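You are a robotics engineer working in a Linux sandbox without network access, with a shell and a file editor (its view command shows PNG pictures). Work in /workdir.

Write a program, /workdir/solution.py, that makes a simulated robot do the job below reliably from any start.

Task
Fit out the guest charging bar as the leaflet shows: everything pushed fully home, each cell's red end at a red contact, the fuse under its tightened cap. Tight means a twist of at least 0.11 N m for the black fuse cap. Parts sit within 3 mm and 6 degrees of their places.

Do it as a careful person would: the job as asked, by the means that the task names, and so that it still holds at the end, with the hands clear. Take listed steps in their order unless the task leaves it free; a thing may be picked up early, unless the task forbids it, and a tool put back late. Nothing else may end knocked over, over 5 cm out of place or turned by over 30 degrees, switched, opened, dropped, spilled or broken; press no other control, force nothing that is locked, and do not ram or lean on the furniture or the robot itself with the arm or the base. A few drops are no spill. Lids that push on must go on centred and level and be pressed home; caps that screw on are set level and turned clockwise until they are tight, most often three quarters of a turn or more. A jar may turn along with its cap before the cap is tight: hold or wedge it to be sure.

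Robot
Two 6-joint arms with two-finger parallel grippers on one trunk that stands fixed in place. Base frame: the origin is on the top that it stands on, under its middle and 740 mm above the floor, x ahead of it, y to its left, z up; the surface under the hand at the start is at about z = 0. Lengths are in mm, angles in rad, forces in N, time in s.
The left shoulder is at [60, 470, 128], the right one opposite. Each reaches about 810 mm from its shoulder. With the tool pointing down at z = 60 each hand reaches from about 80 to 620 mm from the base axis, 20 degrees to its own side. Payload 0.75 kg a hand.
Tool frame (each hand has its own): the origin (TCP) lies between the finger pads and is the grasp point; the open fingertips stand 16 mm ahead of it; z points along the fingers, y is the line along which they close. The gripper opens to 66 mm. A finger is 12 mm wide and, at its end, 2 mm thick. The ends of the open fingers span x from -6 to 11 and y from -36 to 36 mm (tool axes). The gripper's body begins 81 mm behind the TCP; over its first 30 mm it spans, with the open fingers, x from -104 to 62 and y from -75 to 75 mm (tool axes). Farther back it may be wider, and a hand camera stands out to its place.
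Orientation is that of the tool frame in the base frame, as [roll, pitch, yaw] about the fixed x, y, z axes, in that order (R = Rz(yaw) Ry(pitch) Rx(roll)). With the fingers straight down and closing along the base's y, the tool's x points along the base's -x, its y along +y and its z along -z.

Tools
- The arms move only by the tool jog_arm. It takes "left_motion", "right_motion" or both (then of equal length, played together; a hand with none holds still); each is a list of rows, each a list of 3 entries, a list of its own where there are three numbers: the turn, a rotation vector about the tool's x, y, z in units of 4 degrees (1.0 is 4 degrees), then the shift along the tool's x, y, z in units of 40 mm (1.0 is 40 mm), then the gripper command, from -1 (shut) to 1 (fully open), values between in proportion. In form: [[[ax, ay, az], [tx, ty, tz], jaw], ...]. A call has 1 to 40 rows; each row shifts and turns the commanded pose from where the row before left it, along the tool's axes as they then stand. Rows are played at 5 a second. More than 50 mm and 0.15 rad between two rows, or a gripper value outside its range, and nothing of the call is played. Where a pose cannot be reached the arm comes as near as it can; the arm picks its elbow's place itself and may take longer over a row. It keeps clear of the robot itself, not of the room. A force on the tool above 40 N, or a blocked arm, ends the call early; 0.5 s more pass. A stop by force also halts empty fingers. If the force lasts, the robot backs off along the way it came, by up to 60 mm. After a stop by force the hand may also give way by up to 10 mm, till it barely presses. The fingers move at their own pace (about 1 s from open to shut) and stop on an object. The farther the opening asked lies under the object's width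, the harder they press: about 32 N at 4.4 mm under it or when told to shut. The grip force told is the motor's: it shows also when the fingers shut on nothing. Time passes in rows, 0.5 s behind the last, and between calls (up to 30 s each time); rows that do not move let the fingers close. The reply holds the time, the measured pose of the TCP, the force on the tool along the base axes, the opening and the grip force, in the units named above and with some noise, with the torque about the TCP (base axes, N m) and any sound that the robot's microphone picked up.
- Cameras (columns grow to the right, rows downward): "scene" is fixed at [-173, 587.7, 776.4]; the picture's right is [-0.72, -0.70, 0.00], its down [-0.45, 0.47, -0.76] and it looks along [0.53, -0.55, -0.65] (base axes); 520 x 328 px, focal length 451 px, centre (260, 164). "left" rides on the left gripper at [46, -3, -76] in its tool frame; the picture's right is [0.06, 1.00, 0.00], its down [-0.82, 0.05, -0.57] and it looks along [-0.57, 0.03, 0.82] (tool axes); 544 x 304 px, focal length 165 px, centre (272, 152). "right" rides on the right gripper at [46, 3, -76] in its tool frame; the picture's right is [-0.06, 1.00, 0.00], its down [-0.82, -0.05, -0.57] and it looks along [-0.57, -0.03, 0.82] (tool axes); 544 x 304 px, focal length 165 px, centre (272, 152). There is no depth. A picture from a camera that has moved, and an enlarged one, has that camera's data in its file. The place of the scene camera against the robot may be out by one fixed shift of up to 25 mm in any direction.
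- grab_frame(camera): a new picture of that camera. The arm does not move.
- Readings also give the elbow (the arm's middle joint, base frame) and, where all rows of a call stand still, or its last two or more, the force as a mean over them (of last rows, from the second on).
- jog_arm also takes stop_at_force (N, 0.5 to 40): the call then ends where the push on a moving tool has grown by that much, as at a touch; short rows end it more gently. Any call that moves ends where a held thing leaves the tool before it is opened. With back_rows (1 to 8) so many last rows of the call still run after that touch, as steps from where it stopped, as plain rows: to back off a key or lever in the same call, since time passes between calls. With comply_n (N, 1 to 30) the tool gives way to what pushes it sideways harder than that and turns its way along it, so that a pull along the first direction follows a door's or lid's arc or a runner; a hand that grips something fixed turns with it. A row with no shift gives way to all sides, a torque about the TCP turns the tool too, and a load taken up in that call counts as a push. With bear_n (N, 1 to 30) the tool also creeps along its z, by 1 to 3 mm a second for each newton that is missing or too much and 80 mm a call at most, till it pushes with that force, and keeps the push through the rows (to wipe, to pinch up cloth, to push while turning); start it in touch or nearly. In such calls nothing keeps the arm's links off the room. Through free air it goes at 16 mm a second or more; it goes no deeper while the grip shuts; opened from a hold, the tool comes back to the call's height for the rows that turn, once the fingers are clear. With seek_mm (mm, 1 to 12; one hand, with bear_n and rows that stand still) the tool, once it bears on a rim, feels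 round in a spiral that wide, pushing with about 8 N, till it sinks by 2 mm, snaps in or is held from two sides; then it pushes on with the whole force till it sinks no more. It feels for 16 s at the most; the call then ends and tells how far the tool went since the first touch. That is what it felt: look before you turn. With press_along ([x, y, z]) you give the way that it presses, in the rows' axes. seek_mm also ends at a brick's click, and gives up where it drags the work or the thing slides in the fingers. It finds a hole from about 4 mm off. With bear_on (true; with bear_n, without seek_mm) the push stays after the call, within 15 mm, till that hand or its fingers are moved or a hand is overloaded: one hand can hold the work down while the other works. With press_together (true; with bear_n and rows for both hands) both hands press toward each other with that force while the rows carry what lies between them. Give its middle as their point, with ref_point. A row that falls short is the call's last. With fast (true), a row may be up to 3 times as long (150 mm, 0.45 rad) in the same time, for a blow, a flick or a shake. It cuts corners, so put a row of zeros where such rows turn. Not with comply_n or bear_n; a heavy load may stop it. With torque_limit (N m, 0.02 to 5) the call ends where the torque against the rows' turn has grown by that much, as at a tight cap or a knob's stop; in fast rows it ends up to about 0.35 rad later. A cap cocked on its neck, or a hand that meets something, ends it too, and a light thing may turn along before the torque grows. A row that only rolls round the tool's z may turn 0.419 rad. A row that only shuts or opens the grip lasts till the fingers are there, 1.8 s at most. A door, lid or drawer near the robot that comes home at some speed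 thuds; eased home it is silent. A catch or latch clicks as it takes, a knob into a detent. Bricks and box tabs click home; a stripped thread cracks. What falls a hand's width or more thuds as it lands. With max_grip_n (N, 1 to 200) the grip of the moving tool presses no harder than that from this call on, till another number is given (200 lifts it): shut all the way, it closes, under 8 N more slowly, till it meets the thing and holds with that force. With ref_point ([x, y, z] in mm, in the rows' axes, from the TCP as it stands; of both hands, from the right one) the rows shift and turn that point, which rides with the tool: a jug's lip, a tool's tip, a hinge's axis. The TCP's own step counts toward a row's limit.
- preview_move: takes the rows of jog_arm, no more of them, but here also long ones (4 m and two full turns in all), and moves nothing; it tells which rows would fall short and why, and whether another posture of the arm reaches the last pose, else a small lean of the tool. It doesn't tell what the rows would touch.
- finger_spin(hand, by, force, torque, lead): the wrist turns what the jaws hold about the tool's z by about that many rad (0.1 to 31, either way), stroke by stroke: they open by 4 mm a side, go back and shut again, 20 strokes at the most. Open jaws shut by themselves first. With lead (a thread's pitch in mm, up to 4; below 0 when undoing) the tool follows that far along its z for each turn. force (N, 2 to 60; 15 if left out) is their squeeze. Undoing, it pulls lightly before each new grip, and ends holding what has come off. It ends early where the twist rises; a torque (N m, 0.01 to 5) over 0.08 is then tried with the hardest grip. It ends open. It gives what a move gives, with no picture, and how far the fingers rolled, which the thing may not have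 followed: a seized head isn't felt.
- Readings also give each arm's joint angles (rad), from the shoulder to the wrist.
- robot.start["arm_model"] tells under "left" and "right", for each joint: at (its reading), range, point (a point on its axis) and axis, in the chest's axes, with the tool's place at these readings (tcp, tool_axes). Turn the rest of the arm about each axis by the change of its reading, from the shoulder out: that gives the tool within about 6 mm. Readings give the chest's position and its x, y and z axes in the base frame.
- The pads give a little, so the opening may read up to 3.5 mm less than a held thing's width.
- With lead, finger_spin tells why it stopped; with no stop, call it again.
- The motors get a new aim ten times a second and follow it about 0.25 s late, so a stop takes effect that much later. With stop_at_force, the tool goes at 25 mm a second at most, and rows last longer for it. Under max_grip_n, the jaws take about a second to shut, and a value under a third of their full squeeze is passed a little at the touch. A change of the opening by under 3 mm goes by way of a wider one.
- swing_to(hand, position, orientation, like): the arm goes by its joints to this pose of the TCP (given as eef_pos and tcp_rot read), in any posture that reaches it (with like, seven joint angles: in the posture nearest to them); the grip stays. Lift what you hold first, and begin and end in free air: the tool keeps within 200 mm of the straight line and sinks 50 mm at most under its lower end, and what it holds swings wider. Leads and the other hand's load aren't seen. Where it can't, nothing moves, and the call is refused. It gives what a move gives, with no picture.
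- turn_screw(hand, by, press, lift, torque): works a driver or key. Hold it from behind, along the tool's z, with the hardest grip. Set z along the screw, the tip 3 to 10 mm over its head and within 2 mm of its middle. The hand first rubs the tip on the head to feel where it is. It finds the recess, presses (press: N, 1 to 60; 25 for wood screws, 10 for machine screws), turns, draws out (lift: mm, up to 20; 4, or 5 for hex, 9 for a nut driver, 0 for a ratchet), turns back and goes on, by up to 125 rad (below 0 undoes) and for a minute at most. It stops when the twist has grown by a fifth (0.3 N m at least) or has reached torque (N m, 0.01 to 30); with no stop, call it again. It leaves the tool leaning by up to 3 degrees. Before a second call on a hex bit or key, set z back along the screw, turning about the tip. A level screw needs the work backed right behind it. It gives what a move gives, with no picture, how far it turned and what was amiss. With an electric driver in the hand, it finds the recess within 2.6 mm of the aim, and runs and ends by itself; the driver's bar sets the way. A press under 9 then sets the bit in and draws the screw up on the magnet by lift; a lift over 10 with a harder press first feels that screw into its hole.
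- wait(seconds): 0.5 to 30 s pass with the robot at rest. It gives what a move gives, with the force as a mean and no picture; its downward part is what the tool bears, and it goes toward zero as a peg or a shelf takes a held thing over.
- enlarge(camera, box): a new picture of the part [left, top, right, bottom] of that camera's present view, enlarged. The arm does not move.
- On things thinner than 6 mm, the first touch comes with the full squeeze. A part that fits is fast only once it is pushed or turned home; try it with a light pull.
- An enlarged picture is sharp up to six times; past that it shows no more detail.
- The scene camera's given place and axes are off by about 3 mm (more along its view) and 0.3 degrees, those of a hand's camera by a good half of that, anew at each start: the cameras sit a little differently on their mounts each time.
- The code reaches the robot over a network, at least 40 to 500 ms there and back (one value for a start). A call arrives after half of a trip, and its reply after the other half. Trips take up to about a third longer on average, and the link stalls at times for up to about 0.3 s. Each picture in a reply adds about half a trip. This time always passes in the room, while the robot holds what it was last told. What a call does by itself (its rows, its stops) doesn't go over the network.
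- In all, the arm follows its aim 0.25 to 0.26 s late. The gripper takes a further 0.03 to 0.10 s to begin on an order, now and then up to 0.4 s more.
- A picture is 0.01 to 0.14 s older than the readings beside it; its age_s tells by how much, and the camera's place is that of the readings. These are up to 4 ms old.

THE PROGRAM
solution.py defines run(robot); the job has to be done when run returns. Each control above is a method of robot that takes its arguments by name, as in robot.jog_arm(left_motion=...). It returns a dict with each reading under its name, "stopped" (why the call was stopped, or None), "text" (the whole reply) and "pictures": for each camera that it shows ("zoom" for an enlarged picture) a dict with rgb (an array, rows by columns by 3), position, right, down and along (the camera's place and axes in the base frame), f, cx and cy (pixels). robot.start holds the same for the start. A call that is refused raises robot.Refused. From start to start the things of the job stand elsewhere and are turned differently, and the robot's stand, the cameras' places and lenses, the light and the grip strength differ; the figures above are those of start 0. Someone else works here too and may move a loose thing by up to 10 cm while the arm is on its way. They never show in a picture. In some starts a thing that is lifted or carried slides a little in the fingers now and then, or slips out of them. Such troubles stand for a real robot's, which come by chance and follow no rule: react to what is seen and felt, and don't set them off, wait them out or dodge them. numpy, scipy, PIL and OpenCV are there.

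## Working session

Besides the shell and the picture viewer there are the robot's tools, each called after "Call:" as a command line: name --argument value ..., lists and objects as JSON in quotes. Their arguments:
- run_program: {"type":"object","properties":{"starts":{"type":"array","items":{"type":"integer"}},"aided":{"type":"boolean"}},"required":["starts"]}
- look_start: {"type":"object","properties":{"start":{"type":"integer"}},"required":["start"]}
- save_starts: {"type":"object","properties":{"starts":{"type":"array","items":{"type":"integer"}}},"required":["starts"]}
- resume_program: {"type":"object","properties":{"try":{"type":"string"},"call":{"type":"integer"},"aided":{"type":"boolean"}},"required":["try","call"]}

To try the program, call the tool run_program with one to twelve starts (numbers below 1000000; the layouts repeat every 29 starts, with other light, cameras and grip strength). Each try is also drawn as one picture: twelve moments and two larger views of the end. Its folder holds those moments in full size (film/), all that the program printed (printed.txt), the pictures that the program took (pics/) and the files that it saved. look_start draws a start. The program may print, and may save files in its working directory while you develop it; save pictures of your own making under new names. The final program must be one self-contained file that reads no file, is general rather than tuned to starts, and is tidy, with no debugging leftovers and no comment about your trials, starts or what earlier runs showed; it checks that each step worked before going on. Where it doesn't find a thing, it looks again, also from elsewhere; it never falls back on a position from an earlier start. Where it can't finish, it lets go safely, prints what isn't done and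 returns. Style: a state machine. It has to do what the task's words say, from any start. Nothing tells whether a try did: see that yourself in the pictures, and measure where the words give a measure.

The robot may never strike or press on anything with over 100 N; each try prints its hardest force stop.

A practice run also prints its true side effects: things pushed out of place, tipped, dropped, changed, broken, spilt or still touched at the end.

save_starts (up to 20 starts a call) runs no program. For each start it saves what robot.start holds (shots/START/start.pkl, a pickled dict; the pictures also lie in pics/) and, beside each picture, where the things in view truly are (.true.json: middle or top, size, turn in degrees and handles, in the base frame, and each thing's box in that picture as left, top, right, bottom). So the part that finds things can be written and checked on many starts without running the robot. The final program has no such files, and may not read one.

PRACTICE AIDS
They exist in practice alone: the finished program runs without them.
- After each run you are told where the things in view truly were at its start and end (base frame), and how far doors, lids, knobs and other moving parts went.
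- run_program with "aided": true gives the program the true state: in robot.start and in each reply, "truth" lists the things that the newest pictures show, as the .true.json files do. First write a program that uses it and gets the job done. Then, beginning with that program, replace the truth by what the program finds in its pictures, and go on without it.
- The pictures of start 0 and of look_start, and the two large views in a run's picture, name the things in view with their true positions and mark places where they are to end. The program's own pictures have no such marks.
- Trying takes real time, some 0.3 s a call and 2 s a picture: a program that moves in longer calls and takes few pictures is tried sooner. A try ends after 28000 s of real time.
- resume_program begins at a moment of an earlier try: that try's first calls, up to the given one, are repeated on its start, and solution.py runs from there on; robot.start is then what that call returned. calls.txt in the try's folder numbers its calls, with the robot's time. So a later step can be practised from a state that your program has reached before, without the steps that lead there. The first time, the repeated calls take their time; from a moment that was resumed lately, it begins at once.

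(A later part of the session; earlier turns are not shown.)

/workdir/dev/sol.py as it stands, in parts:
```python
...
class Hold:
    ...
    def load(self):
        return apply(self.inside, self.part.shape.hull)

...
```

View /tmp/f.jpg

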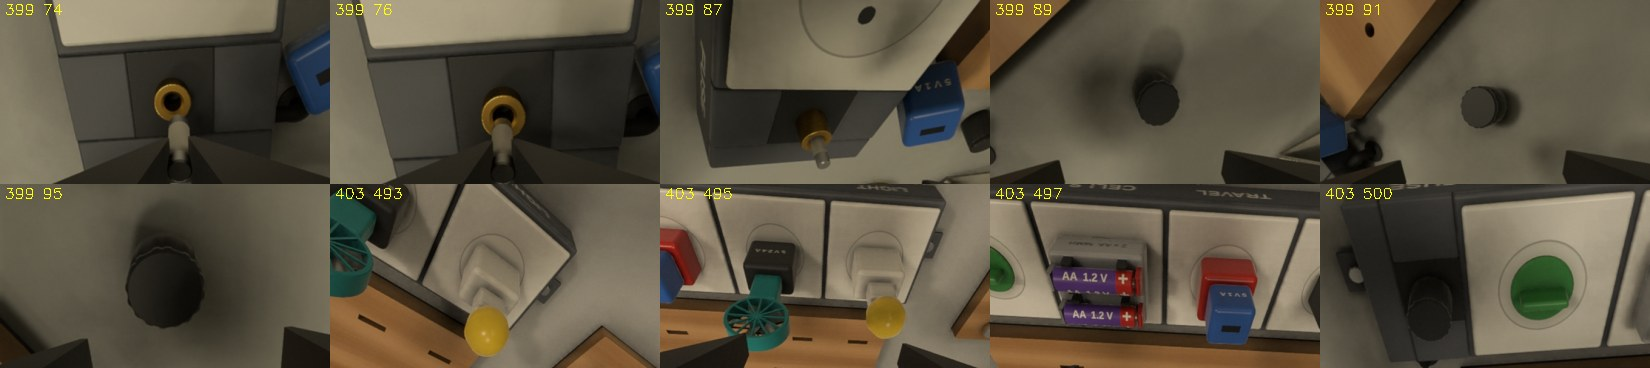

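Call:
run_program --starts '[389,390,391,392,393,406,407,408,409,410]'

```text
start 389: the program ran to its end; ended at 947 s after 498 calls; force stops 0; side effects: none; picture: runs/040_start389/film.png
truly, at the start (base frame, mm): ceramic fuse middle [378.0, -245.0, 20.0], turned 90.0 degrees; white usb charger middle [386.0, 235.0, 13.0], turned -95.0 degrees; black usb charger middle [198.0, 229.0, 13.0], turned -162.0 degrees; red travel adaptor middle [348.0, 0.0, 29.0], turned 90.0 degrees; silver battery charger middle [348.0, -90.0, 34.0], turned 90.0 degrees; green blanking plug middle [294.0, -181.0, 14.0], turned -87.0 degrees; yellow night light middle [291.0, 175.0, 30.0], turned 19.0 degrees; teal mini fan middle [416.0, 35.0, 55.0], turned 90.0 degrees; blue flat-pin charger middle [292.0, 9.0, 23.0], turned 84.0 degrees; purple cell middle [389.0, -185.0, 35.0], turned -90.0 degrees; purple cell middle [427.0, -185.0, 35.0], turned 90.0 degrees; black fuse cap middle [397.0, -301.0, 13.0], turned 173.0 degrees; plug block middle [378.0, -40.0, 18.0], turned -90.0 degrees; charging bar leaflet middle [567.0, -57.0, 133.0], turned -92.0 degrees; yellow disc middle [370.0, -470.0, 13.0], turned -70.0 degrees; thumb screw middle [312.0, 313.0, 19.0], turned 90.0 degrees
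truly, at the end (base frame, mm): ceramic fuse middle [230.0, -272.0, 45.0], turned -77.0 degrees; white usb charger middle [230.0, 144.0, 51.0], turned 90.0 degrees; black usb charger middle [230.0, 56.0, 51.0], turned 90.0 degrees; red travel adaptor middle [230.0, -32.0, 45.0], turned 90.0 degrees; silver battery charger middle [230.0, -120.0, 50.0], turned 90.0 degrees; green blanking plug middle [230.0, -208.0, 40.0], turned 90.0 degrees; yellow night light middle [230.0, 144.0, 101.0], turned 90.0 degrees; teal mini fan middle [230.0, 58.0, 111.0], turned 90.0 degrees; blue flat-pin charger middle [230.0, -31.0, 75.0], turned -90.0 degrees; purple cell middle [242.0, -120.0, 73.0], turned 90.0 degrees; purple cell middle [217.0, -120.0, 73.0], turned 89.0 degrees; black fuse cap middle [230.0, -272.0, 53.0], turned -55.0 degrees; blue disc middle [240.0, -470.0, 16.0], turned -70.0 degrees; circuit board middle [266.0, 359.0, 24.0], turned -90.0 degrees; battery case middle [245.0, 580.0, 11.0], turned -90.0 degrees; yellow fuse middle [316.0, 359.0, 23.0], turned -90.0 degrees
fuse cap, search: it was not where it had been
purple cell, carry: it slipped out of the fingers
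The bar is fitted out.

start 390: the program ran to its end; ended at 920 s after 489 calls; force stops 1, the hardest at 40 N; side effects: none; picture: runs/040_start390/film.png
truly, at the start (base frame, mm): ceramic fuse middle [428.0, -295.0, 20.0], turned 89.0 degrees; white usb charger middle [574.0, 153.0, 13.0], turned -48.0 degrees; black usb charger middle [346.0, -13.0, 27.0], turned 90.0 degrees; red travel adaptor middle [402.0, 176.0, 24.0], turned 98.0 degrees; silver battery charger middle [399.0, -140.0, 34.0], turned 89.0 degrees; green blanking plug middle [572.0, -395.0, 19.0], turned 108.0 degrees; yellow night light middle [469.0, 64.0, 45.0], turned 89.0 degrees; teal mini fan middle [469.0, -16.0, 55.0], turned 89.0 degrees; blue flat-pin charger middle [488.0, -361.0, 14.0], turned 166.0 degrees; purple cell middle [440.0, -235.0, 35.0], turned -91.0 degrees; purple cell middle [478.0, -236.0, 35.0], turned 89.0 degrees; black fuse cap middle [219.0, -290.0, 13.0], turned -144.0 degrees; thumb screw middle [362.0, 263.0, 19.0], turned 90.0 degrees; thumb screw middle [318.0, 263.0, 19.0], turned 90.0 degrees; yellow fuse middle [366.0, 309.0, 23.0], turned -90.0 degrees; plug block middle [430.0, -90.0, 18.0], turned -91.0 degrees
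truly, at the end (base frame, mm): ceramic fuse middle [280.0, -321.0, 45.0], turned 57.0 degrees; white usb charger middle [280.0, 94.0, 51.0], turned 90.0 degrees; black usb charger middle [280.0, 6.0, 51.0], turned -90.0 degrees; red travel adaptor middle [280.0, -82.0, 45.0], turned -90.0 degrees; silver battery charger middle [280.0, -170.0, 50.0], turned 90.0 degrees; green blanking plug middle [280.0, -258.0, 40.0], turned 90.0 degrees; yellow night light middle [280.0, 94.0, 101.0], turned 89.0 degrees; teal mini fan middle [280.0, 5.0, 111.0], turned 90.0 degrees; blue flat-pin charger middle [280.0, -81.0, 76.0], turned -88.0 degrees; purple cell middle [267.0, -170.0, 73.0], turned 90.0 degrees; purple cell middle [292.0, -170.0, 73.0], turned 91.0 degrees; black fuse cap middle [280.0, -322.0, 53.0], turned 117.0 degrees; blue disc middle [290.0, -520.0, 16.0], turned -70.0 degrees; battery case middle [295.0, 530.0, 11.0], turned -90.0 degrees; circuit board middle [316.0, 309.0, 24.0], turned -90.0 degrees; orange case lid middle [420.0, 530.0, 9.0], turned -90.0 degrees
fuse, carry: it lies askew in the fingers
The bar is fitted out.

start 391: the program ran to its end; ended at 855 s after 480 calls; force stops 0; side effects: none; picture: runs/040_start391/film.png
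truly, at the start (base frame, mm): ceramic fuse middle [378.0, -245.0, 20.0], turned 90.0 degrees; white usb charger middle [295.0, 40.0, 28.0], turned 90.0 degrees; black usb charger middle [299.0, 114.0, 34.0], turned 44.0 degrees; red travel adaptor middle [348.0, 0.0, 29.0], turned 90.0 degrees; silver battery charger middle [348.0, -90.0, 34.0], turned 90.0 degrees; green blanking plug middle [442.0, -330.0, 19.0], turned 26.0 degrees; yellow night light middle [430.0, 218.0, 11.0], turned 21.0 degrees; teal mini fan middle [416.0, 35.0, 55.0], turned 90.0 degrees; blue flat-pin charger middle [373.0, 255.0, 23.0], turned 106.0 degrees; purple cell middle [390.0, -185.0, 35.0], turned -90.0 degrees; purple cell middle [428.0, -185.0, 35.0], turned 90.0 degrees; black fuse cap middle [334.0, -314.0, 13.0], turned -34.0 degrees; plug block middle [378.0, -40.0, 18.0], turned -90.0 degrees; charging bar leaflet middle [563.0, -54.0, 133.0], turned -89.0 degrees; thumb screw middle [312.0, 313.0, 19.0], turned 90.0 degrees; thumb screw middle [268.0, 313.0, 19.0], turned 90.0 degrees
truly, at the end (base frame, mm): ceramic fuse middle [230.0, -272.0, 45.0], turned -75.0 degrees; white usb charger middle [230.0, 144.0, 51.0], turned -90.0 degrees; black usb charger middle [230.0, 56.0, 51.0], turned 90.0 degrees; red travel adaptor middle [230.0, -32.0, 45.0], turned -90.0 degrees; silver battery charger middle [230.0, -120.0, 50.0], turned 90.0 degrees; green blanking plug middle [230.0, -208.0, 41.0], turned 90.0 degrees; yellow night light middle [231.0, 144.0, 101.0], turned -92.0 degrees; teal mini fan middle [230.0, 56.0, 111.0], turned 90.0 degrees; blue flat-pin charger middle [230.0, -32.0, 75.0], turned 90.0 degrees; purple cell middle [242.0, -120.0, 73.0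], turned 90.0 degrees; purple cell middle [218.0, -120.0, 73.0], turned 90.0 degrees; black fuse cap middle [230.0, -272.0, 53.0], turned -131.0 degrees; blue disc middle [240.0, -470.0, 16.0], turned -70.0 degrees; circuit board middle [266.0, 359.0, 24.0], turned -90.0 degrees; battery case middle [245.0, 580.0, 11.0], turned -90.0 degrees; yellow fuse middle [316.0, 359.0, 23.0], turned -90.0 degrees
The bar is fitted out.

start 392: the program ran to its end; ended at 865 s after 476 calls; force stops 0; side effects: none; picture: runs/040_start392/film.png
truly, at the start (base frame, mm): ceramic fuse middle [428.0, -195.0, 20.0], turned 90.0 degrees; white usb charger middle [347.0, 60.0, 32.0], turned -67.0 degrees; black usb charger middle [398.0, 125.0, 35.0], turned 90.0 degrees; red travel adaptor middle [480.0, 268.0, 24.0], turned -160.0 degrees; silver battery charger middle [398.0, -40.0, 34.0], turned 90.0 degrees; green blanking plug middle [345.0, -146.0, 21.0], turned -172.0 degrees; yellow night light middle [395.0, 271.0, 30.0], turned -105.0 degrees; teal mini fan middle [466.0, 85.0, 55.0], turned 90.0 degrees; blue flat-pin charger middle [466.0, 5.0, 31.0], turned 90.0 degrees; purple cell middle [440.0, -154.0, 35.0], turned 83.0 degrees; purple cell middle [478.0, -135.0, 35.0], turned 90.0 degrees; black fuse cap middle [354.0, -326.0, 13.0], turned 16.0 degrees; thumb screw middle [362.0, 363.0, 19.0], turned 90.0 degrees; thumb screw middle [318.0, 363.0, 19.0], turned 90.0 degrees; plug block middle [428.0, 10.0, 18.0], turned -90.0 degrees; yellow fuse middle [366.0, 409.0, 23.0], turned -90.0 degrees
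truly, at the end (base frame, mm): ceramic fuse middle [280.0, -221.0, 45.0], turned -75.0 degrees; white usb charger middle [280.0, 194.0, 51.0], turned -90.0 degrees; black usb charger middle [280.0, 106.0, 51.0], turned 90.0 degrees; red travel adaptor middle [280.0, 18.0, 45.0], turned 90.0 degrees; silver battery charger middle [280.0, -70.0, 50.0], turned 90.0 degrees; green blanking plug middle [280.0, -158.0, 40.0], turned -90.0 degrees; yellow night light middle [280.0, 194.0, 101.0], turned 91.0 degrees; teal mini fan middle [280.0, 107.0, 111.0], turned 89.0 degrees; blue flat-pin charger middle [280.0, 18.0, 75.0], turned 90.0 degrees; purple cell middle [267.0, -70.0, 73.0], turned 90.0 degrees; purple cell middle [292.0, -70.0, 74.0], turned 90.0 degrees; black fuse cap middle [280.0, -222.0, 53.0], turned -134.0 degrees; circuit board middle [316.0, 409.0, 24.0], turned -90.0 degrees; blue disc middle [290.0, -420.0, 16.0], turned -70.0 degrees; thumb screw middle [318.0, 363.0, 19.0], turned 90.0 degrees; yellow fuse middle [366.0, 409.0, 23.0], turned -90.0 degrees
purple cell, grip: the fingers did not close on it as planned
The bar is fitted out.

start 393: the program ran to its end; ended at 892 s after 462 calls; force stops 0; side effects: none; picture: runs/040_start393/film.png
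truly, at the start (base frame, mm): ceramic fuse middle [428.0, -195.0, 20.0], turned 90.0 degrees; white usb charger middle [398.0, 200.0, 35.0], turned 90.0 degrees; black usb charger middle [406.0, 296.0, 13.0], turned 156.0 degrees; red travel adaptor middle [398.0, 50.0, 29.0], turned 90.0 degrees; silver battery charger middle [398.0, -40.0, 34.0], turned 90.0 degrees; green blanking plug middle [500.0, -260.0, 19.0], turned -165.0 degrees; yellow night light middle [338.0, -62.0, 30.0], turned -169.0 degrees; teal mini fan middle [466.0, 85.0, 55.0], turned 90.0 degrees; blue flat-pin charger middle [518.0, 98.0, 21.0], turned -180.0 degrees; purple cell middle [439.0, -135.0, 35.0], turned -90.0 degrees; purple cell middle [477.0, -135.0, 35.0], turned 90.0 degrees; black fuse cap middle [287.0, -328.0, 13.0], turned 39.0 degrees; plug block middle [428.0, 10.0, 18.0], turned -90.0 degrees; blue disc middle [290.0, -420.0, 16.0], turned -70.0 degrees; yellow disc middle [420.0, -420.0, 13.0], turned -70.0 degrees; charging bar leaflet middle [629.0, -10.0, 133.0], turned -90.0 degrees
truly, at the end (base frame, mm): ceramic fuse middle [280.0, -223.0, 45.0], turned -30.0 degrees; white usb charger middle [280.0, 194.0, 51.0], turned 90.0 degrees; black usb charger middle [280.0, 106.0, 51.0], turned 90.0 degrees; red travel adaptor middle [280.0, 18.0, 45.0], turned 90.0 degrees; silver battery charger middle [280.0, -70.0, 50.0], turned 90.0 degrees; green blanking plug middle [280.0, -158.0, 41.0], turned -90.0 degrees; yellow night light middle [280.0, 194.0, 101.0], turned -90.0 degrees; teal mini fan middle [280.0, 107.0, 111.0], turned 89.0 degrees; blue flat-pin charger middle [280.0, 19.0, 75.0], turned 91.0 degrees; purple cell middle [292.0, -70.0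, 73.0], turned 90.0 degrees; purple cell middle [267.0, -70.0, 73.0], turned 90.0 degrees; black fuse cap middle [280.0, -222.0, 53.0], turned -159.0 degrees; circuit board middle [316.0, 409.0, 24.0], turned -90.0 degrees; blue disc middle [290.0, -420.0, 16.0], turned -70.0 degrees; thumb screw middle [318.0, 363.0, 19.0], turned 90.0 degrees; winder foot middle [300.0, -590.0, 58.0], turned -90.0 degrees
The bar is fitted out.

start 406: the program ran to its end; ended at 1373 s after 617 calls; force stops 1, the hardest at 46 N; side effects: none; picture: runs/040_start406/film.png
truly, at the start (base frame, mm): white usb charger middle [295.0, -12.0, 28.0], turned 90.0 degrees; black usb charger middle [266.0, 238.0, 19.0], turned 64.0 degrees; red travel adaptor middle [348.0, 0.0, 29.0], turned 90.0 degrees; silver battery charger middle [348.0, -90.0, 34.0], turned 90.0 degrees; green blanking plug middle [294.0, 88.0, 14.0], turned -89.0 degrees; yellow night light middle [291.0, -134.0, 30.0], turned -38.0 degrees; teal mini fan middle [416.0, 35.0, 55.0], turned 90.0 degrees; blue flat-pin charger middle [293.0, -250.0, 23.0], turned -178.0 degrees; purple cell middle [390.0, -185.0, 35.0], turned -90.0 degrees; purple cell middle [428.0, -185.0, 35.0], turned 90.0 degrees; black fuse cap middle [319.0, -376.0, 13.0], turned -1.0 degrees; power bank leaflet middle [573.0, 580.0, 133.0], turned -90.0 degrees; yellow fuse middle [316.0, 359.0, 23.0], turned -90.0 degrees; orange case lid middle [370.0, 580.0, 9.0], turned -90.0 degrees; yellow disc middle [370.0, -470.0, 13.0], turned -70.0 degrees; thumb screw middle [312.0, 313.0, 19.0], turned 90.0 degrees
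truly, at the end (base frame, mm): white usb charger middle [295.0, -12.0, 28.0], turned 90.0 degrees; black usb charger middle [266.0, 238.0, 19.0], turned 64.0 degrees; red travel adaptor middle [348.0, 0.0, 29.0], turned 90.0 degrees; silver battery charger middle [-74.0, -119.0, 31.0], turned 6.0 degrees; green blanking plug middle [230.0, -208.0, 40.0], turned 90.0 degrees; yellow night light middle [291.0, -134.0, 30.0], turned -38.0 degrees; teal mini fan middle [416.0, 35.0, 55.0], turned 90.0 degrees; blue flat-pin charger middle [293.0, -250.0, 23.0], turned -178.0 degrees; purple cell middle [389.0, -185.0, 35.0], turned -90.0 degrees; purple cell middle [427.0, -185.0, 35.0], turned 90.0 degrees; black fuse cap middle [230.0, -272.0, 53.0], turned -128.0 degrees; blue disc middle [240.0, -470.0, 16.0], turned -70.0 degrees; circuit board middle [266.0, 359.0, 24.0], turned -90.0 degrees; battery case middle [245.0, 580.0, 11.0], turned -90.0 degrees; yellow fuse middle [316.0, 359.0, 23.0], turned -90.0 degrees; yellow disc middle [370.0, -470.0, 13.0], turned -70.0 degrees
fuse cap, insert: stopped in row 3 (right hand): the force on the tool passed its limit at 46 N (the readings 
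silver battery charger, carry: stopped in row 7 (right hand): the held thing left the tool; the commanded pose
silver battery charger, search: it was not where it had been
silver battery charger, search: it was not where it had been
silver battery charger, search: it was not where it had been
silver battery charger, search: it was not where it had been
silver battery charger, search: it was not where it had been
silver battery charger, search: it was not where it had been
silver battery charger, search: it was not where it had been
silver battery charger, search: it was not where it had been
silver battery charger, search: it was not where it had been
silver battery charger, search: it was not where it had been
silver battery charger, search: it was not where it had been
Not done: silver battery charger, purple cell, purple cell, red travel adaptor, black USB charger, white USB charger, blue flat-pin charger, teal mini fan, yellow night light

start 407: the program ran to its end; ended at 1001 s after 495 calls; force stops 0; side effects: none; picture: runs/040_start407/film.png
truly, at the start (base frame, mm): ceramic fuse middle [378.0, -195.0, 20.0], turned 90.0 degrees; white usb charger middle [314.0, 283.0, 13.0], turned 179.0 degrees; black usb charger middle [295.0, 154.0, 28.0], turned -90.0 degrees; red travel adaptor middle [348.0, 50.0, 29.0], turned 90.0 degrees; silver battery charger middle [348.0, -40.0, 34.0], turned 90.0 degrees; green blanking plug middle [428.0, -288.0, 19.0], turned -39.0 degrees; yellow night light middle [416.0, 165.0, 45.0], turned 90.0 degrees; teal mini fan middle [416.0, 85.0, 55.0], turned 90.0 degrees; blue flat-pin charger middle [416.0, 5.0, 31.0], turned 90.0 degrees; purple cell middle [390.0, -135.0, 35.0], turned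 -90.0 degrees; purple cell middle [429.0, -152.0, 35.0], turned -90.0 degrees; black fuse cap middle [489.0, -296.0, 13.0], turned 14.0 degrees; plug block middle [378.0, 10.0, 18.0], turned -90.0 degrees; charging bar leaflet middle [578.0, -18.0, 133.0], turned -89.0 degrees; yellow disc middle [370.0, -420.0, 13.0], turned -70.0 degrees; thumb screw middle [312.0, 363.0, 19.0], turned 90.0 degrees
truly, at the end (base frame, mm): ceramic fuse middle [230.0, -221.0, 45.0], turned -15.0 degrees; white usb charger middle [230.0, 194.0, 51.0], turned 90.0 degrees; black usb charger middle [230.0, 106.0, 51.0], turned 90.0 degrees; red travel adaptor middle [230.0, 18.0, 45.0], turned -90.0 degrees; silver battery charger middle [230.0, -70.0, 50.0], turned 90.0 degrees; green blanking plug middle [230.0, -158.0, 41.0], turned -90.0 degrees; yellow night light middle [230.0, 195.0, 101.0], turned 90.0 degrees; teal mini fan middle [230.0, 106.0, 111.0], turned 89.0 degrees; blue flat-pin charger middle [230.0, 18.0, 75.0], turned 90.0 degrees; purple cell middle [217.0, -70.0, 73.0], turned 91.0 degrees; purple cell middle [242.0, -70.0, 73.0], turned 90.0 degrees; black fuse cap middle [230.0, -222.0, 53.0], turned 66.0 degrees; circuit board middle [266.0, 409.0, 24.0], turned -90.0 degrees; yellow fuse middle [316.0, 409.0, 23.0], turned -90.0 degrees; blue disc middle [240.0, -420.0, 16.0], turned -70.0 degrees; thumb screw middle [268.0, 363.0, 19.0], turned 90.0 degrees
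purple cell, grip: the fingers did not close on it as planned
white USB charger, approach: it is no longer there
white USB charger, search: it was not where it had been
The bar is fitted out.

start 408: the program ran to its end; ended at 1029 s after 519 calls; force stops 0; side effects: none; picture: runs/040_start408/film.png
truly, at the start (base frame, mm): ceramic fuse middle [378.0, -245.0, 20.0], turned 90.0 degrees; white usb charger middle [348.0, 150.0, 35.0], turned 90.0 degrees; black usb charger middle [403.0, 236.0, 13.0], turned -15.0 degrees; red travel adaptor middle [302.0, 14.0, 28.0], turned -123.0 degrees; silver battery charger middle [333.0, -309.0, 23.0], turned -87.0 degrees; green blanking plug middle [451.0, -334.0, 19.0], turned -118.0 degrees; yellow night light middle [465.0, 192.0, 30.0], turned -53.0 degrees; teal mini fan middle [416.0, 35.0, 55.0], turned 90.0 degrees; blue flat-pin charger middle [297.0, 83.0, 25.0], turned -90.0 degrees; purple cell middle [395.0, -226.0, 33.0], turned -76.0 degrees; purple cell middle [460.0, -185.0, 7.0], turned 89.0 degrees; black fuse cap middle [387.0, -333.0, 13.0], turned 165.0 degrees; plug block middle [378.0, -40.0, 18.0], turned -90.0 degrees; charging bar leaflet middle [566.0, -57.0, 133.0], turned -91.0 degrees; thumb screw middle [312.0, 313.0, 19.0], turned 90.0 degrees; thumb screw middle [268.0, 313.0, 19.0], turned 90.0 degrees
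truly, at the end (base frame, mm): ceramic fuse middle [230.0, -271.0, 45.0], turned -15.0 degrees; white usb charger middle [230.0, 144.0, 51.0], turned 90.0 degrees; black usb charger middle [230.0, 56.0, 51.0], turned 90.0 degrees; red travel adaptor middle [230.0, -32.0, 45.0], turned -90.0 degrees; silver battery charger middle [230.0, -120.0, 50.0], turned 90.0 degrees; green blanking plug middle [230.0, -208.0, 40.0], turned 90.0 degrees; yellow night light middle [230.0, 144.0, 101.0], turned -90.0 degrees; teal mini fan middle [230.0, 56.0, 111.0], turned 90.0 degrees; blue flat-pin charger middle [230.0, -32.0, 75.0], turned 90.0 degrees; purple cell middle [217.0, -120.0, 73.0], turned 91.0 degrees; purple cell middle [242.0, -120.0, 73.0], turned 90.0 degrees; black fuse cap middle [230.0, -272.0, 53.0], turned 96.0 degrees; blue disc middle [240.0, -470.0, 16.0], turned -70.0 degrees; battery case middle [245.0, 580.0, 11.0], turned -90.0 degrees; circuit board middle [266.0, 359.0, 24.0], turned -90.0 degrees; yellow fuse middle [316.0, 359.0, 23.0], turned -90.0 degrees
purple cell, grip: the fingers met something
yellow night light, check: it is not home
The bar is fitted out.

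start 409: the program ran to its end; ended at 814 s after 439 calls; force stops 0; side effects: none; picture: runs/040_start409/film.png
truly, at the start (base frame, mm): ceramic fuse middle [393.0, -164.0, 20.0], turned 90.0 degrees; white usb charger middle [442.0, 312.0, 13.0], turned -77.0 degrees; black usb charger middle [299.0, 189.0, 20.0], turned -92.0 degrees; red travel adaptor middle [362.0, 81.0, 29.0], turned 90.0 degrees; silver battery charger middle [362.0, -9.0, 34.0], turned 90.0 degrees; green blanking plug middle [155.0, -149.0, 19.0], turned -49.0 degrees; yellow night light middle [352.0, 311.0, 30.0], turned 107.0 degrees; teal mini fan middle [430.0, 116.0, 55.0], turned 90.0 degrees; blue flat-pin charger middle [291.0, 251.0, 23.0], turned -86.0 degrees; purple cell middle [404.0, -104.0, 35.0], turned -90.0 degrees; purple cell middle [442.0, -104.0, 35.0], turned 90.0 degrees; black fuse cap middle [347.0, -267.0, 13.0], turned -6.0 degrees; plug block middle [392.0, 41.0, 18.0], turned -90.0 degrees; charging bar leaflet middle [578.0, 11.0, 133.0], turned -91.0 degrees; thumb screw middle [312.0, 413.0, 19.0], turned 90.0 degrees; thumb screw middle [268.0, 413.0, 19.0], turned 90.0 degrees
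truly, at the end (base frame, mm): ceramic fuse middle [230.0, -172.0, 45.0], turned 75.0 degrees; white usb charger middle [230.0, 244.0, 51.0], turned 90.0 degrees; black usb charger middle [230.0, 156.0, 51.0], turned 90.0 degrees; red travel adaptor middle [230.0, 68.0, 45.0], turned -90.0 degrees; silver battery charger middle [230.0, -20.0, 50.0], turned 90.0 degrees; green blanking plug middle [230.0, -108.0, 40.0], turned -90.0 degrees; yellow night light middle [230.0, 244.0, 101.0], turned 90.0 degrees; teal mini fan middle [230.0, 157.0, 111.0], turned 90.0 degrees; blue flat-pin charger middle [229.0, 69.0, 76.0], turned -90.0 degrees; purple cell middle [218.0, -20.0, 73.0], turned 90.0 degrees; purple cell middle [242.0, -20.0, 73.0], turned 90.0 degrees; black fuse cap middle [230.0, -172.0, 53.0], turned -158.0 degrees; circuit board middle [266.0, 459.0, 24.0], turned -90.0 degrees; thumb screw middle [268.0, 413.0, 19.0], turned 90.0 degrees; yellow fuse middle [316.0, 459.0, 23.0], turned -90.0 degrees; small parts block middle [280.0, 445.0, 10.0], turned -90.0 degrees
The bar is fitted out.

start 410: the program ran to its end; ended at 896 s after 499 calls; force stops 0; side effects: none; picture: runs/040_start410/film.png
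truly, at the start (base frame, mm): ceramic fuse middle [378.0, -245.0, 20.0], turned 90.0 degrees; white usb charger middle [332.0, 225.0, 13.0], turned -17.0 degrees; black usb charger middle [348.0, 75.0, 35.0], turned 90.0 degrees; red travel adaptor middle [348.0, 0.0, 29.0], turned 90.0 degrees; silver battery charger middle [348.0, -90.0, 34.0], turned 90.0 degrees; green blanking plug middle [426.0, -348.0, 19.0], turned -29.0 degrees; yellow night light middle [426.0, 196.0, 30.0], turned 31.0 degrees; teal mini fan middle [416.0, 35.0, 55.0], turned 90.0 degrees; blue flat-pin charger middle [297.0, 173.0, 29.0], turned 30.0 degrees; purple cell middle [389.0, -185.0, 35.0], turned -90.0 degrees; purple cell middle [427.0, -185.0, 35.0], turned 90.0 degrees; black fuse cap middle [313.0, -373.0, 13.0], turned 123.0 degrees; plug block middle [378.0, -40.0, 18.0], turned -90.0 degrees; thumb screw middle [312.0, 313.0, 19.0], turned 90.0 degrees; thumb screw middle [268.0, 313.0, 19.0], turned 90.0 degrees; charging bar leaflet middle [579.0, -60.0, 133.0], turned -90.0 degrees
truly, at the end (base frame, mm): ceramic fuse middle [230.0, -272.0, 45.0], turned 60.0 degrees; white usb charger middle [230.0, 144.0, 51.0], turned -90.0 degrees; black usb charger middle [230.0, 56.0, 51.0], turned 90.0 degrees; red travel adaptor middle [230.0, -32.0, 45.0], turned -90.0 degrees; silver battery charger middle [230.0, -120.0, 50.0], turned 90.0 degrees; green blanking plug middle [230.0, -208.0, 40.0], turned 90.0 degrees; yellow night light middle [230.0, 144.0, 101.0], turned 89.0 degrees; teal mini fan middle [230.0, 55.0, 111.0], turned 90.0 degrees; blue flat-pin charger middle [230.0, -31.0, 76.0], turned 91.0 degrees; purple cell middle [242.0, -120.0, 73.0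], turned 90.0 degrees; purple cell middle [217.0, -120.0, 73.0], turned 90.0 degrees; black fuse cap middle [230.0, -272.0, 53.0], turned 132.0 degrees; blue disc middle [240.0, -470.0, 16.0], turned -70.0 degrees; circuit board middle [266.0, 359.0, 24.0], turned -90.0 degrees; battery case middle [245.0, 580.0, 11.0], turned -90.0 degrees; yellow fuse middle [316.0, 359.0, 23.0], turned -90.0 degrees
purple cell, approach: it is no longer there
purple cell, search: it was not where it had been
white USB charger, grip: the fingers did not close on it as planned
The bar is fitted out.
```

View /workdir/runs/040_start406/film.png

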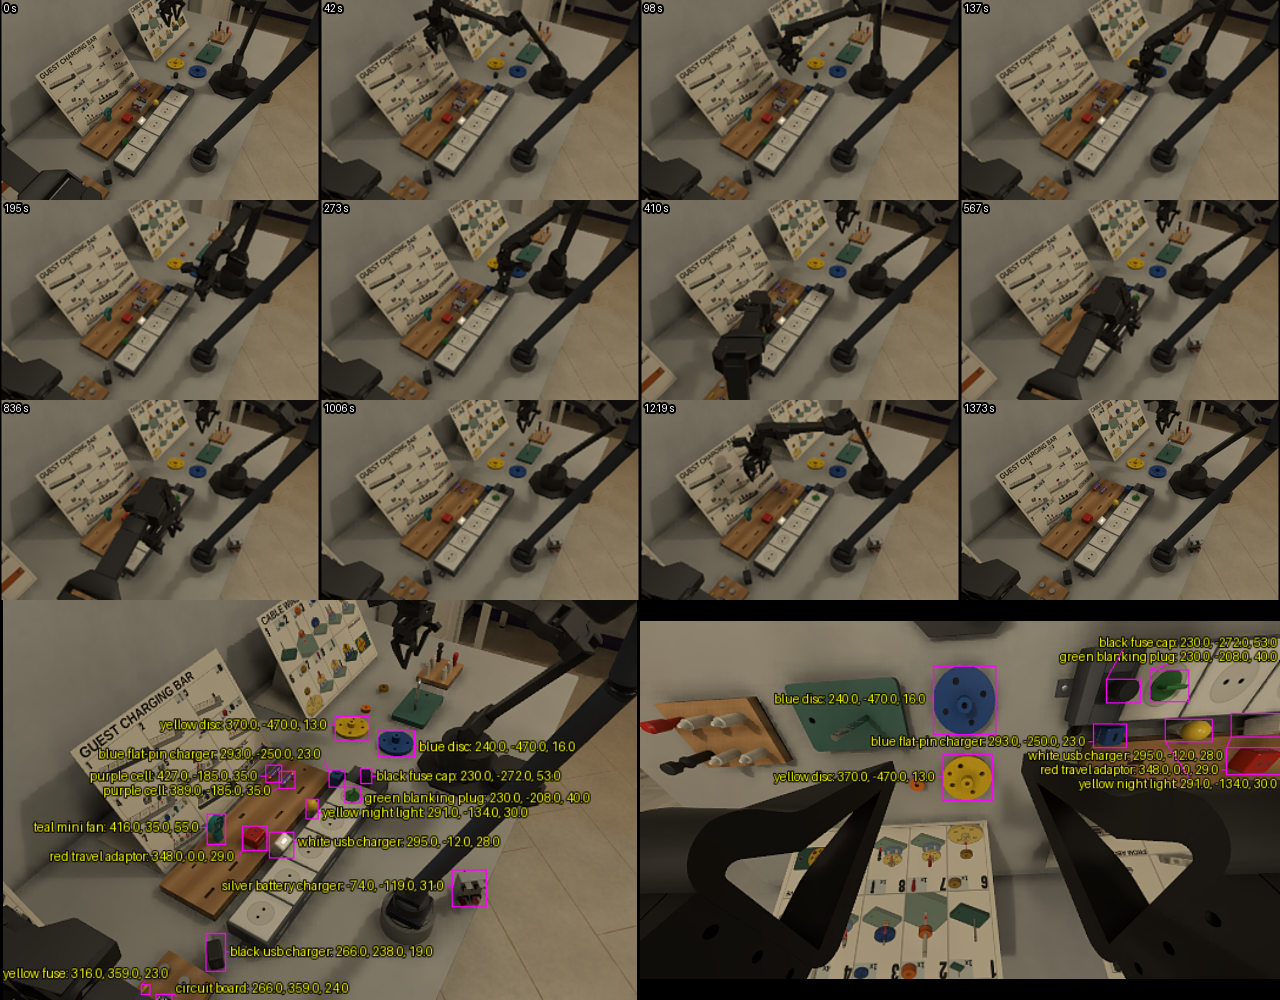

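```bash
cd /workdir/runs/040_start406; cat printed.txt | head -5; python3 - <<'E'
import json,glob
for f in sorted(glob.glob('pics/*_zoom.json'))[18:95]:
    j=json.load(open(f)); print(f[5:8],[round(x) for x in j['position']],[round(x,1) for x in j['along']],end=' | ')
E
echo; sed -n 85,260p calls.txt | awk '{printf "%s:%s%s ", $1,$2,($4=="enlarge"?"E":"")}'
```

```text
fuse cap, insert: stopped in row 3 (right hand): the force on the tool passed its limit at 46 N (the readings 
silver battery charger, carry: stopped in row 7 (right hand): the held thing left the tool; the commanded pose
silver battery charger, search: it was not where it had been
silver battery charger, search: it was not where it had been
silver battery charger, search: it was not where it had been
049 [386, 106, 298] [0.7, -0.1, -0.7] | 051 [435, 227, 308] [0.5, 0.2, -0.8] | 055 [348, -297, 181] [0.5, 0.5, -0.7] | 058 [302, -199, 170] [0.5, 0.2, -0.9] | 062 [332, -240, 185] [0.6, -0.0, -0.8] | 064 [328, -243, 151] [0.6, -0.0, -0.8] | 073 [231, -223, 189] [0.0, -0.6, -0.8] | 076 [227, -222, 163] [0.0, -0.6, -0.8] | 083 [229, -205, 146] [-0.0, -0.8, -0.6] | 097 [300, -391, 132] [-0.8, 0.5, -0.4] | 099 [343, -426, 172] [-0.6, 0.1, -0.8] | 101 [287, -322, 173] [0.1, -0.7, -0.7] | 105 [278, -342, 187] [0.4, -0.4, -0.8] | 107 [282, -342, 140] [0.5, -0.4, -0.8] | 115 [229, -222, 179] [0.0, -0.6, -0.8] | 118 [228, -224, 160] [0.0, -0.6, -0.8] | 122 [228, -225, 151] [0.0, -0.6, -0.8] | 125 [224, -224, 157] [0.0, -0.6, -0.8] | 136 [69, -244, 154] [0.6, -0.0, -0.8] | 142 [86, -247, 180] [0.6, -0.0, -0.8] | 145 [113, -135, 140] [0.4, -0.8, -0.5] | 148 [104, -292, 182] [0.2, 0.6, -0.8] | 150 [101, -292, 140] [0.2, 0.6, -0.8] | 159 [227, -222, 182] [0.0, -0.6, -0.8] | 161 [229, -224, 159] [0.0, -0.6, -0.8] | 166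 [222, -224, 156] [0.1, -0.6, -0.8] | 173 [223, -225, 147] [0.1, -0.6, -0.8] | 176 [218, -219, 151] [0.1, -0.6, -0.8] | 180 [220, -224, 145] [0.1, -0.6, -0.8] | 223 [104, -201, 140] [1.0, -0.1, -0.3] | 225 [233, 59, 175] [0.7, -0.1, -0.8] | 227 [335, 64, 177] [-0.3, -0.3, -0.9] | 232 [249, 84, 178] [0.6, 0.1, -0.8] | 234 [250, 85, 133] [0.6, 0.1, -0.8] | 243 [85, -102, 142] [0.5, 0.3, -0.8] | 249 [90, -96, 165] [0.5, 0.4, -0.8] | 251 [200, -84, 149] [-0.5, 0.5, -0.7] | 257 [-25, -122, 137] [0.8, -0.1, -0.6] | 259 [2, -105, 102] [0.8, -0.1, -0.5] | 268 [226, -245, 190] [0.0, 0.6, -0.8] | 270 [225, -242, 166] [0.0, 0.6, -0.8] | 282 [228, -243, 215] [0.0, 0.6, -0.8] | 284 [316, -136, 197] [0.2, 0.7, -0.7] | 286 [404, -184, 162] [0.0, 0.8, -0.6] | 289 [344, -125, 190] [0.0, 0.6, -0.8] | 291 [343, -128, 160] [0.0, 0.6, -0.8] | 304 [230, -147, 274] [0.0, 0.6, -0.8] | 306 [299, -238, 204] [-0.0, 0.9, -0.5] | 309 [310, -162, 279] [-0.2, 0.6, -0.8] | 311 [150, -69, 282] [0.3, 0.3, -0.9] | 313 [49, -142, 325] [0.5, -0.0, -0.9] | 315 [209, -73, 333] [0.5, -0.0, -0.9] | 317 [216, -269, 326] [0.4, -0.0, -0.9] | 319 [366, -273, 329] [0.5, -0.0, -0.9] | 321 [320, -98, 327] [0.6, 0.1, -0.8] | 323 [429, -122, 312] [0.7, 0.1, -0.7] | 325 [476, -267, 309] [0.6, -0.0, -0.8] | 329 [50, 154, 335] [0.5, 0.0, -0.9] | 331 [210, 131, 338] [0.5, 0.0, -0.9] | 333 [214, 325, 337] [0.4, 0.0, -0.9] | 335 [364, 327, 339] [0.5, 0.0, -0.9] | 337 [365, 130, 341] [0.4, 0.3, -0.9] | 339 [414, 130, 321] [0.7, 0.0, -0.7] | 341 [482, 297, 322] [0.6, 0.1, -0.8] | 344 [338, 132, 209] [0.1, -0.0, -1.0] | 346 [384, 219, 175] [-0.2, -0.3, -1.0] | 348 [332, 241, 285] [0.3, -0.2, -0.9] | 350 [476, 271, 195] [-0.9, -0.0, -0.4] | 353 [47, -152, 332] [0.5, -0.0, -0.9] | 355 [123, -206, 328] [0.5, -0.0, -0.9] | 357 [126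, -414, 331] [0.5, -0.0, -0.9] | 359 [276, -414, 329] [0.5, -0.0, -0.9] | 362 [279, -214, 330] [0.5, -0.0, -0.9] | 364 [432, -208, 329] [0.4, -0.2, -0.9] | 366 [442, -411, 315] [0.4, -0.0, -0.9] | 369 [38, 157, 335] [0.5, 0.1, -0.9] | 371 [112, -10, 338] [0.5, 0.1, -0.9] | 
85:156.8E 86:158.8 87:158.9E 88:160.7 89:162.3 90:164.5 91:165.5 92:167.9 93:170.6 94:170.7E 95:173.2 96:173.3E 97:174.8 98:176.0 99:177.8 100:178.0E 101:179.9 102:181.3 103:181.4E 104:183.0 105:184.2 106:185.4 107:187.2 108:188.2 109:189.4 110:191.3 111:194.8 112:194.8E 113:197.0 114:198.6 115:200.7 116:203.3 117:204.5 118:204.6E 119:206.9 120:207.0E 121:210.7 122:214.6 123:214.7E 124:216.6 125:216.7E 126:218.5 127:220.1 128:222.3 129:223.3 130:225.7 131:231.4 132:231.5E 133:234.4 134:234.5E 135:235.9 136:237.8 137:238.8 138:240.2 139:240.3E 140:241.8 141:243.0 142:244.2 143:246.1 144:247.7 145:247.8E 146:249.7 147:251.3 148:251.4E 149:253.8 150:255.0 151:256.8 152:256.9E 153:259.1 154:260.4 155:261.6 156:269.6 157:270.8 158:272.0 159:273.2 160:275.0 161:276.3 162:287.6 163:289.7 164:297.5 165:298.7 166:299.9 167:301.7 168:302.9 169:315.8 170:317.8 171:325.9 172:327.3 173:328.9 174:330.1 175:341.8 176:343.9 177:351.7 178:352.9 179:354.7 180:355.9 181:366.0 182:367.1 183:368.1 184:369.1 185:370.1 186:372.2 187:374.8 188:377.5 189:377.6E 190:380.8 191:380.9E 192:383.9 193:384.0E 194:388.7 195:394.0 196:398.2 197:398.3E 198:400.3 199:400.4E 200:402.0 201:403.2 202:404.8 203:407.0 204:408.1 205:410.5 206:413.5 207:413.6E 208:416.6 209:418.5 210:420.5 211:423.1 212:424.2 213:424.3E 214:427.2 215:427.3E 216:432.4 217:437.9 218:446.5 219:447.7 220:447.8E 221:450.1 222:450.2E 223:452.0 224:453.4 225:455.0 226:456.8 227:457.8 228:460.2 229:467.5 230:467.6E 231:470.6 232:470.7E 233:472.4 234:473.6 235:474.8 236:476.7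 237:478.5 238:479.9 239:481.3 240:482.6 241:483.8 242:486.4 243:486.5E 244:488.8 245:488.9E 246:491.8 247:491.9E 248:501.9 249:504.1 250:504.2E 251:506.1 252:506.2E 253:508.0 254:509.2 255:510.9 256:512.1 257:514.5 258:515.5 259:517.9 260:520.2 
```

```bash
cd /workdir/dev; cp /workdir/solution.py final_040.py; cp -r src src_bak7; cat src/12_dev*; grep -n "#D" src/80_job* | head -40; cat resume.txt; sed -n 260,272p ../runs/040_start406/calls.txt; cat ed.py
```

```text
import pickle, time
np.set_printoptions(precision=2, suppress=True, linewidth=250)
def ps(T): return None if T is None else np.r_[T[:3, 3], Rotation.from_matrix(T[:3, :3]).as_euler('xyz') / DEG].round(1)
def dg(g): return np.r_[g[:3], g[3:] / DEG].round(1)
class Dev:
    n = 0; clock = 0; f = None; job = None
    def begin(s, robot):
        s.r = robot; s.start = robot.start; s.Refused = robot.Refused; s.f = open('log.txt', 'w'); s.p = open('rec.pkl', 'wb')
        s.old = None
        if robot.start['clock'] > 1:
            import sys, glob; sys.path.insert(0, '/workdir/dev'); import rec
            d, n = open('/workdir/dev/resume.txt').read().split(); L = rec.load('/workdir/runs/' + d)
            s.start = L[0][2]; s.old = [x[2] for x in L if x[0] == 'put' and x[1] == int(n) and x[2][0] == 'state'][-1]; s.log('resumed', d, s.old[1:3])
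        pickle.dump(('start', {}, s.start), s.p)
        return s
    def resume(s, J, state):
        if s.old is None: return state
        restore(J, s.old[3]); J.part = J.scene.parts[s.old[2]]; J.part.setbacks = 0; J.surveys = 1; J.rig.sight_bar = lambda *a: None
        for a in J.rig.arms: a.reply = s.r.start; a.read = a.read_pose()
        return State.CHOOSE
    def log(s, *a):
        if s.f: print(f'[{s.n} {s.clock:.0f}s]', *(f'{x:.2f}' if isinstance(x, (float, np.floating)) else ' '.join(str(x).split()) for x in a), file=s.f, flush=True)
    def put(s, *a):
        if s.f: pickle.dump(('put', s.n, a), s.p); s.p.flush()
    def world(s):
        sc = s.job.scene
        return dict(bar=sc.bar, block=sc.block, leaflets=sc.leaflets, clutter=[c.points for c in sc.clutter],
                    parts=[(p.frame, p.seated, p.setbacks, p.failures, p.ruled_out) for p in sc.parts],
                    arms=[{k: getattr(a, k) for k in ('offsets', 'stand', 'mount', 'told_mount', 'white', 'sag', 'commanded', 'read', 'jaw')} for a in s.job.rig.arms])
    def state(s, state):
        p = s.job.part
        s.log('==', state.name, p and p.name, f'cpu {time.process_time():.0f}'); s.put('state', state.name, p and s.job.scene.parts.index(p), s.world())
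    def views(s, tag, views, *items):
        if s.f:
            ps_ = s.job.scene.parts
            s.put('views', tag, [(v.picture['n'], v.f, v.centre, v.camera, v.white, [c[1] for c in v.covers]) for v in views],
                  [(ps_.index(p) if isinstance(p, Part) else p, T) for p, T in items])
    def __getattr__(s, name):
        fn = getattr(s.r, name)
        def w(**k):
            r = fn(**k); s.n += 1; s.clock = r.get('clock', s.clock)
            if r.get('truth'): s.truth = r['truth']
            if r.get('heard'): s.log('HEARD', r['heard'])
            if r.get('stopped'): s.log('STOPPED', r['stopped'])
            pickle.dump((name, k, {a: b for a, b in r.items() if a != 'pictures'}), s.p); s.p.flush(); return r
        return w
D = Dev()


def restore(J, W):
    sc = J.scene; sc.bar, sc.block, sc.leaflets = W['bar'], W['block'], W['leaflets']; sc.clutter = [Shape([Solid(p)]) for p in W['clutter']]
    for p, w in zip(sc.parts, W['parts']): p.frame, p.seated, p.setbacks, p.failures, p.ruled_out = w
    for a, w in zip(J.rig.arms, W['arms']): a.__dict__.update(w)


46:        state = D.resume(self, state)  #D
52:            D.state(state)  #D
56:                if not isinstance(trouble, Setback): import traceback; D.log("CRASH", traceback.format_exc())  #D
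58:                D.log("SETBACK", trouble)  #D
61:            if D.clock > 1900 or D.n > 1000: D.log("OVERTIME"); break  #D
91:            D.log("  found", part.name, ps(fit.frame), fit.support, fit.belief)  #D
92:        D.views("survey", views, *[(part, part.frame) for part in scene.parts])  #D
109:        D.log("  located", ps(fit.frame), np.array([fit.sureness]), fit.belief, fit.length, "moved", dg(gap(part.nearest_alike(fit.frame, part.frame), part.frame)))  #D
110:        D.views("locate", self.views, (part, fit.frame))  #D
127:        D.log("  searched", ps(fit.frame), fit.support, fit.belief)  #D
128:        D.views("search", views, (part, fit.frame))  #D
151:        D.log("  leg", self.arm.side, "w", self.leg.grip.width, "tilt", self.leg.grip.tilt / DEG, "tool", ps(self.part.frame @ self.leg.grip.tool), "goal", ps(self.leg.goal), self.leg.seats)  #D
172:            D.log("  near", dg(gap(fit.frame, part.frame)), fit.support, here.support, here.length, colour)  #D
173:            D.views("near", self.views[-1:], (part, fit.frame))  #D
185:            D.log("  miss", back, miss, arm.reply[arm.side + "_force"])  #D
191:            D.log("  opening", arm.opening, "of", grip.width, "miss", arm.miss(goal, goal[:3, 3]), arm.reply[arm.side + "_grip_force"])  #D
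209:        D.log("  room", room, "leeway", leeway(arm.joints_for(tool)), "support", hold.support)  #D
223:        D.views("set", [view], (self.part, hold.frame))  #D
276:        D.log("  offset", self.offset, dg(gap(hold.frame, self.seat))[3:])  #D
277:        D.views("sight", [view], (part, hold.frame), (part.host or "bar", self.base))  #D
291:                D.log("  peck", aside, before, self.offset, "IN" if self.entered else "out", arm.reply[arm.side + "_force"])  #D
315:            D.log("  straightened", self.offset, dg(gap(self.hold.frame, self.seat))[3:], arm.reply[arm.side + "_force"])  #D
327:        D.log("  eased", self.offset, arm.reply[arm.side + "_force"])  #D
343:        D.log("  press", force, self.offset, dg(gap(self.hold.frame, self.seat))[3:], self.arm.reply[self.arm.side + "_force"])  #D
356:            D.log("  shut", arm.miss(over, over[:3, 3]), arm.opening, arm.twist, arm.reply[arm.side + "_force"])  #D
358:            D.log("  stroke", arm.miss(over, over[:3, 3]), arm.joints[5], arm.twist, arm.opening)  #D
375:            D.log("  twist", arm.twist, arm.joints[5], arm.opening)  #D
394:        D.log("  check", part.name, dg(off), fit.support, fit.length, colour, "of", rise)  #D
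395:        D.views("check", [view], (part, fit.frame), (part.host or "bar", base))  #D
475:    robot = D.begin(robot); D.job = Job(robot); D.job.run(); return  #D
035_start320 153
260 520.2 s jog_arm
261 522.0 s jog_arm
262 524.7 s jog_arm
263 525.8 s jog_arm
264 525.9 s enlarge
265 529.0 s jog_arm
266 529.1 s enlarge
267 537.5 s jog_arm
268 537.6 s enlarge
269 539.7 s jog_arm
270 539.8 s enlarge
271 547.8 s jog_arm
272 547.9 s enlarge
def sub(f,a,b,cnt=1):
    import glob
    f=glob.glob(f'/workdir/dev/src/{f}*')[0]; s=open(f).read(); assert a in s,(f,a); open(f,'w').write(s.replace(a,b,cnt))
def between(f,a,z,b):
    """replace from a up to (not including) z"""
    import glob
    f=glob.glob(f'/workdir/dev/src/{f}*')[0]; s=open(f).read(); i=s.index(a); j=s.index(z,i+1); open(f,'w').write(s[:i]+b+s[j:])
```

Call:
save_starts --starts '[406]'

```text
shots/406: start.pkl, pics/000_scene.true.json, pics/000_right.true.json, pics/000_left.true.json
```

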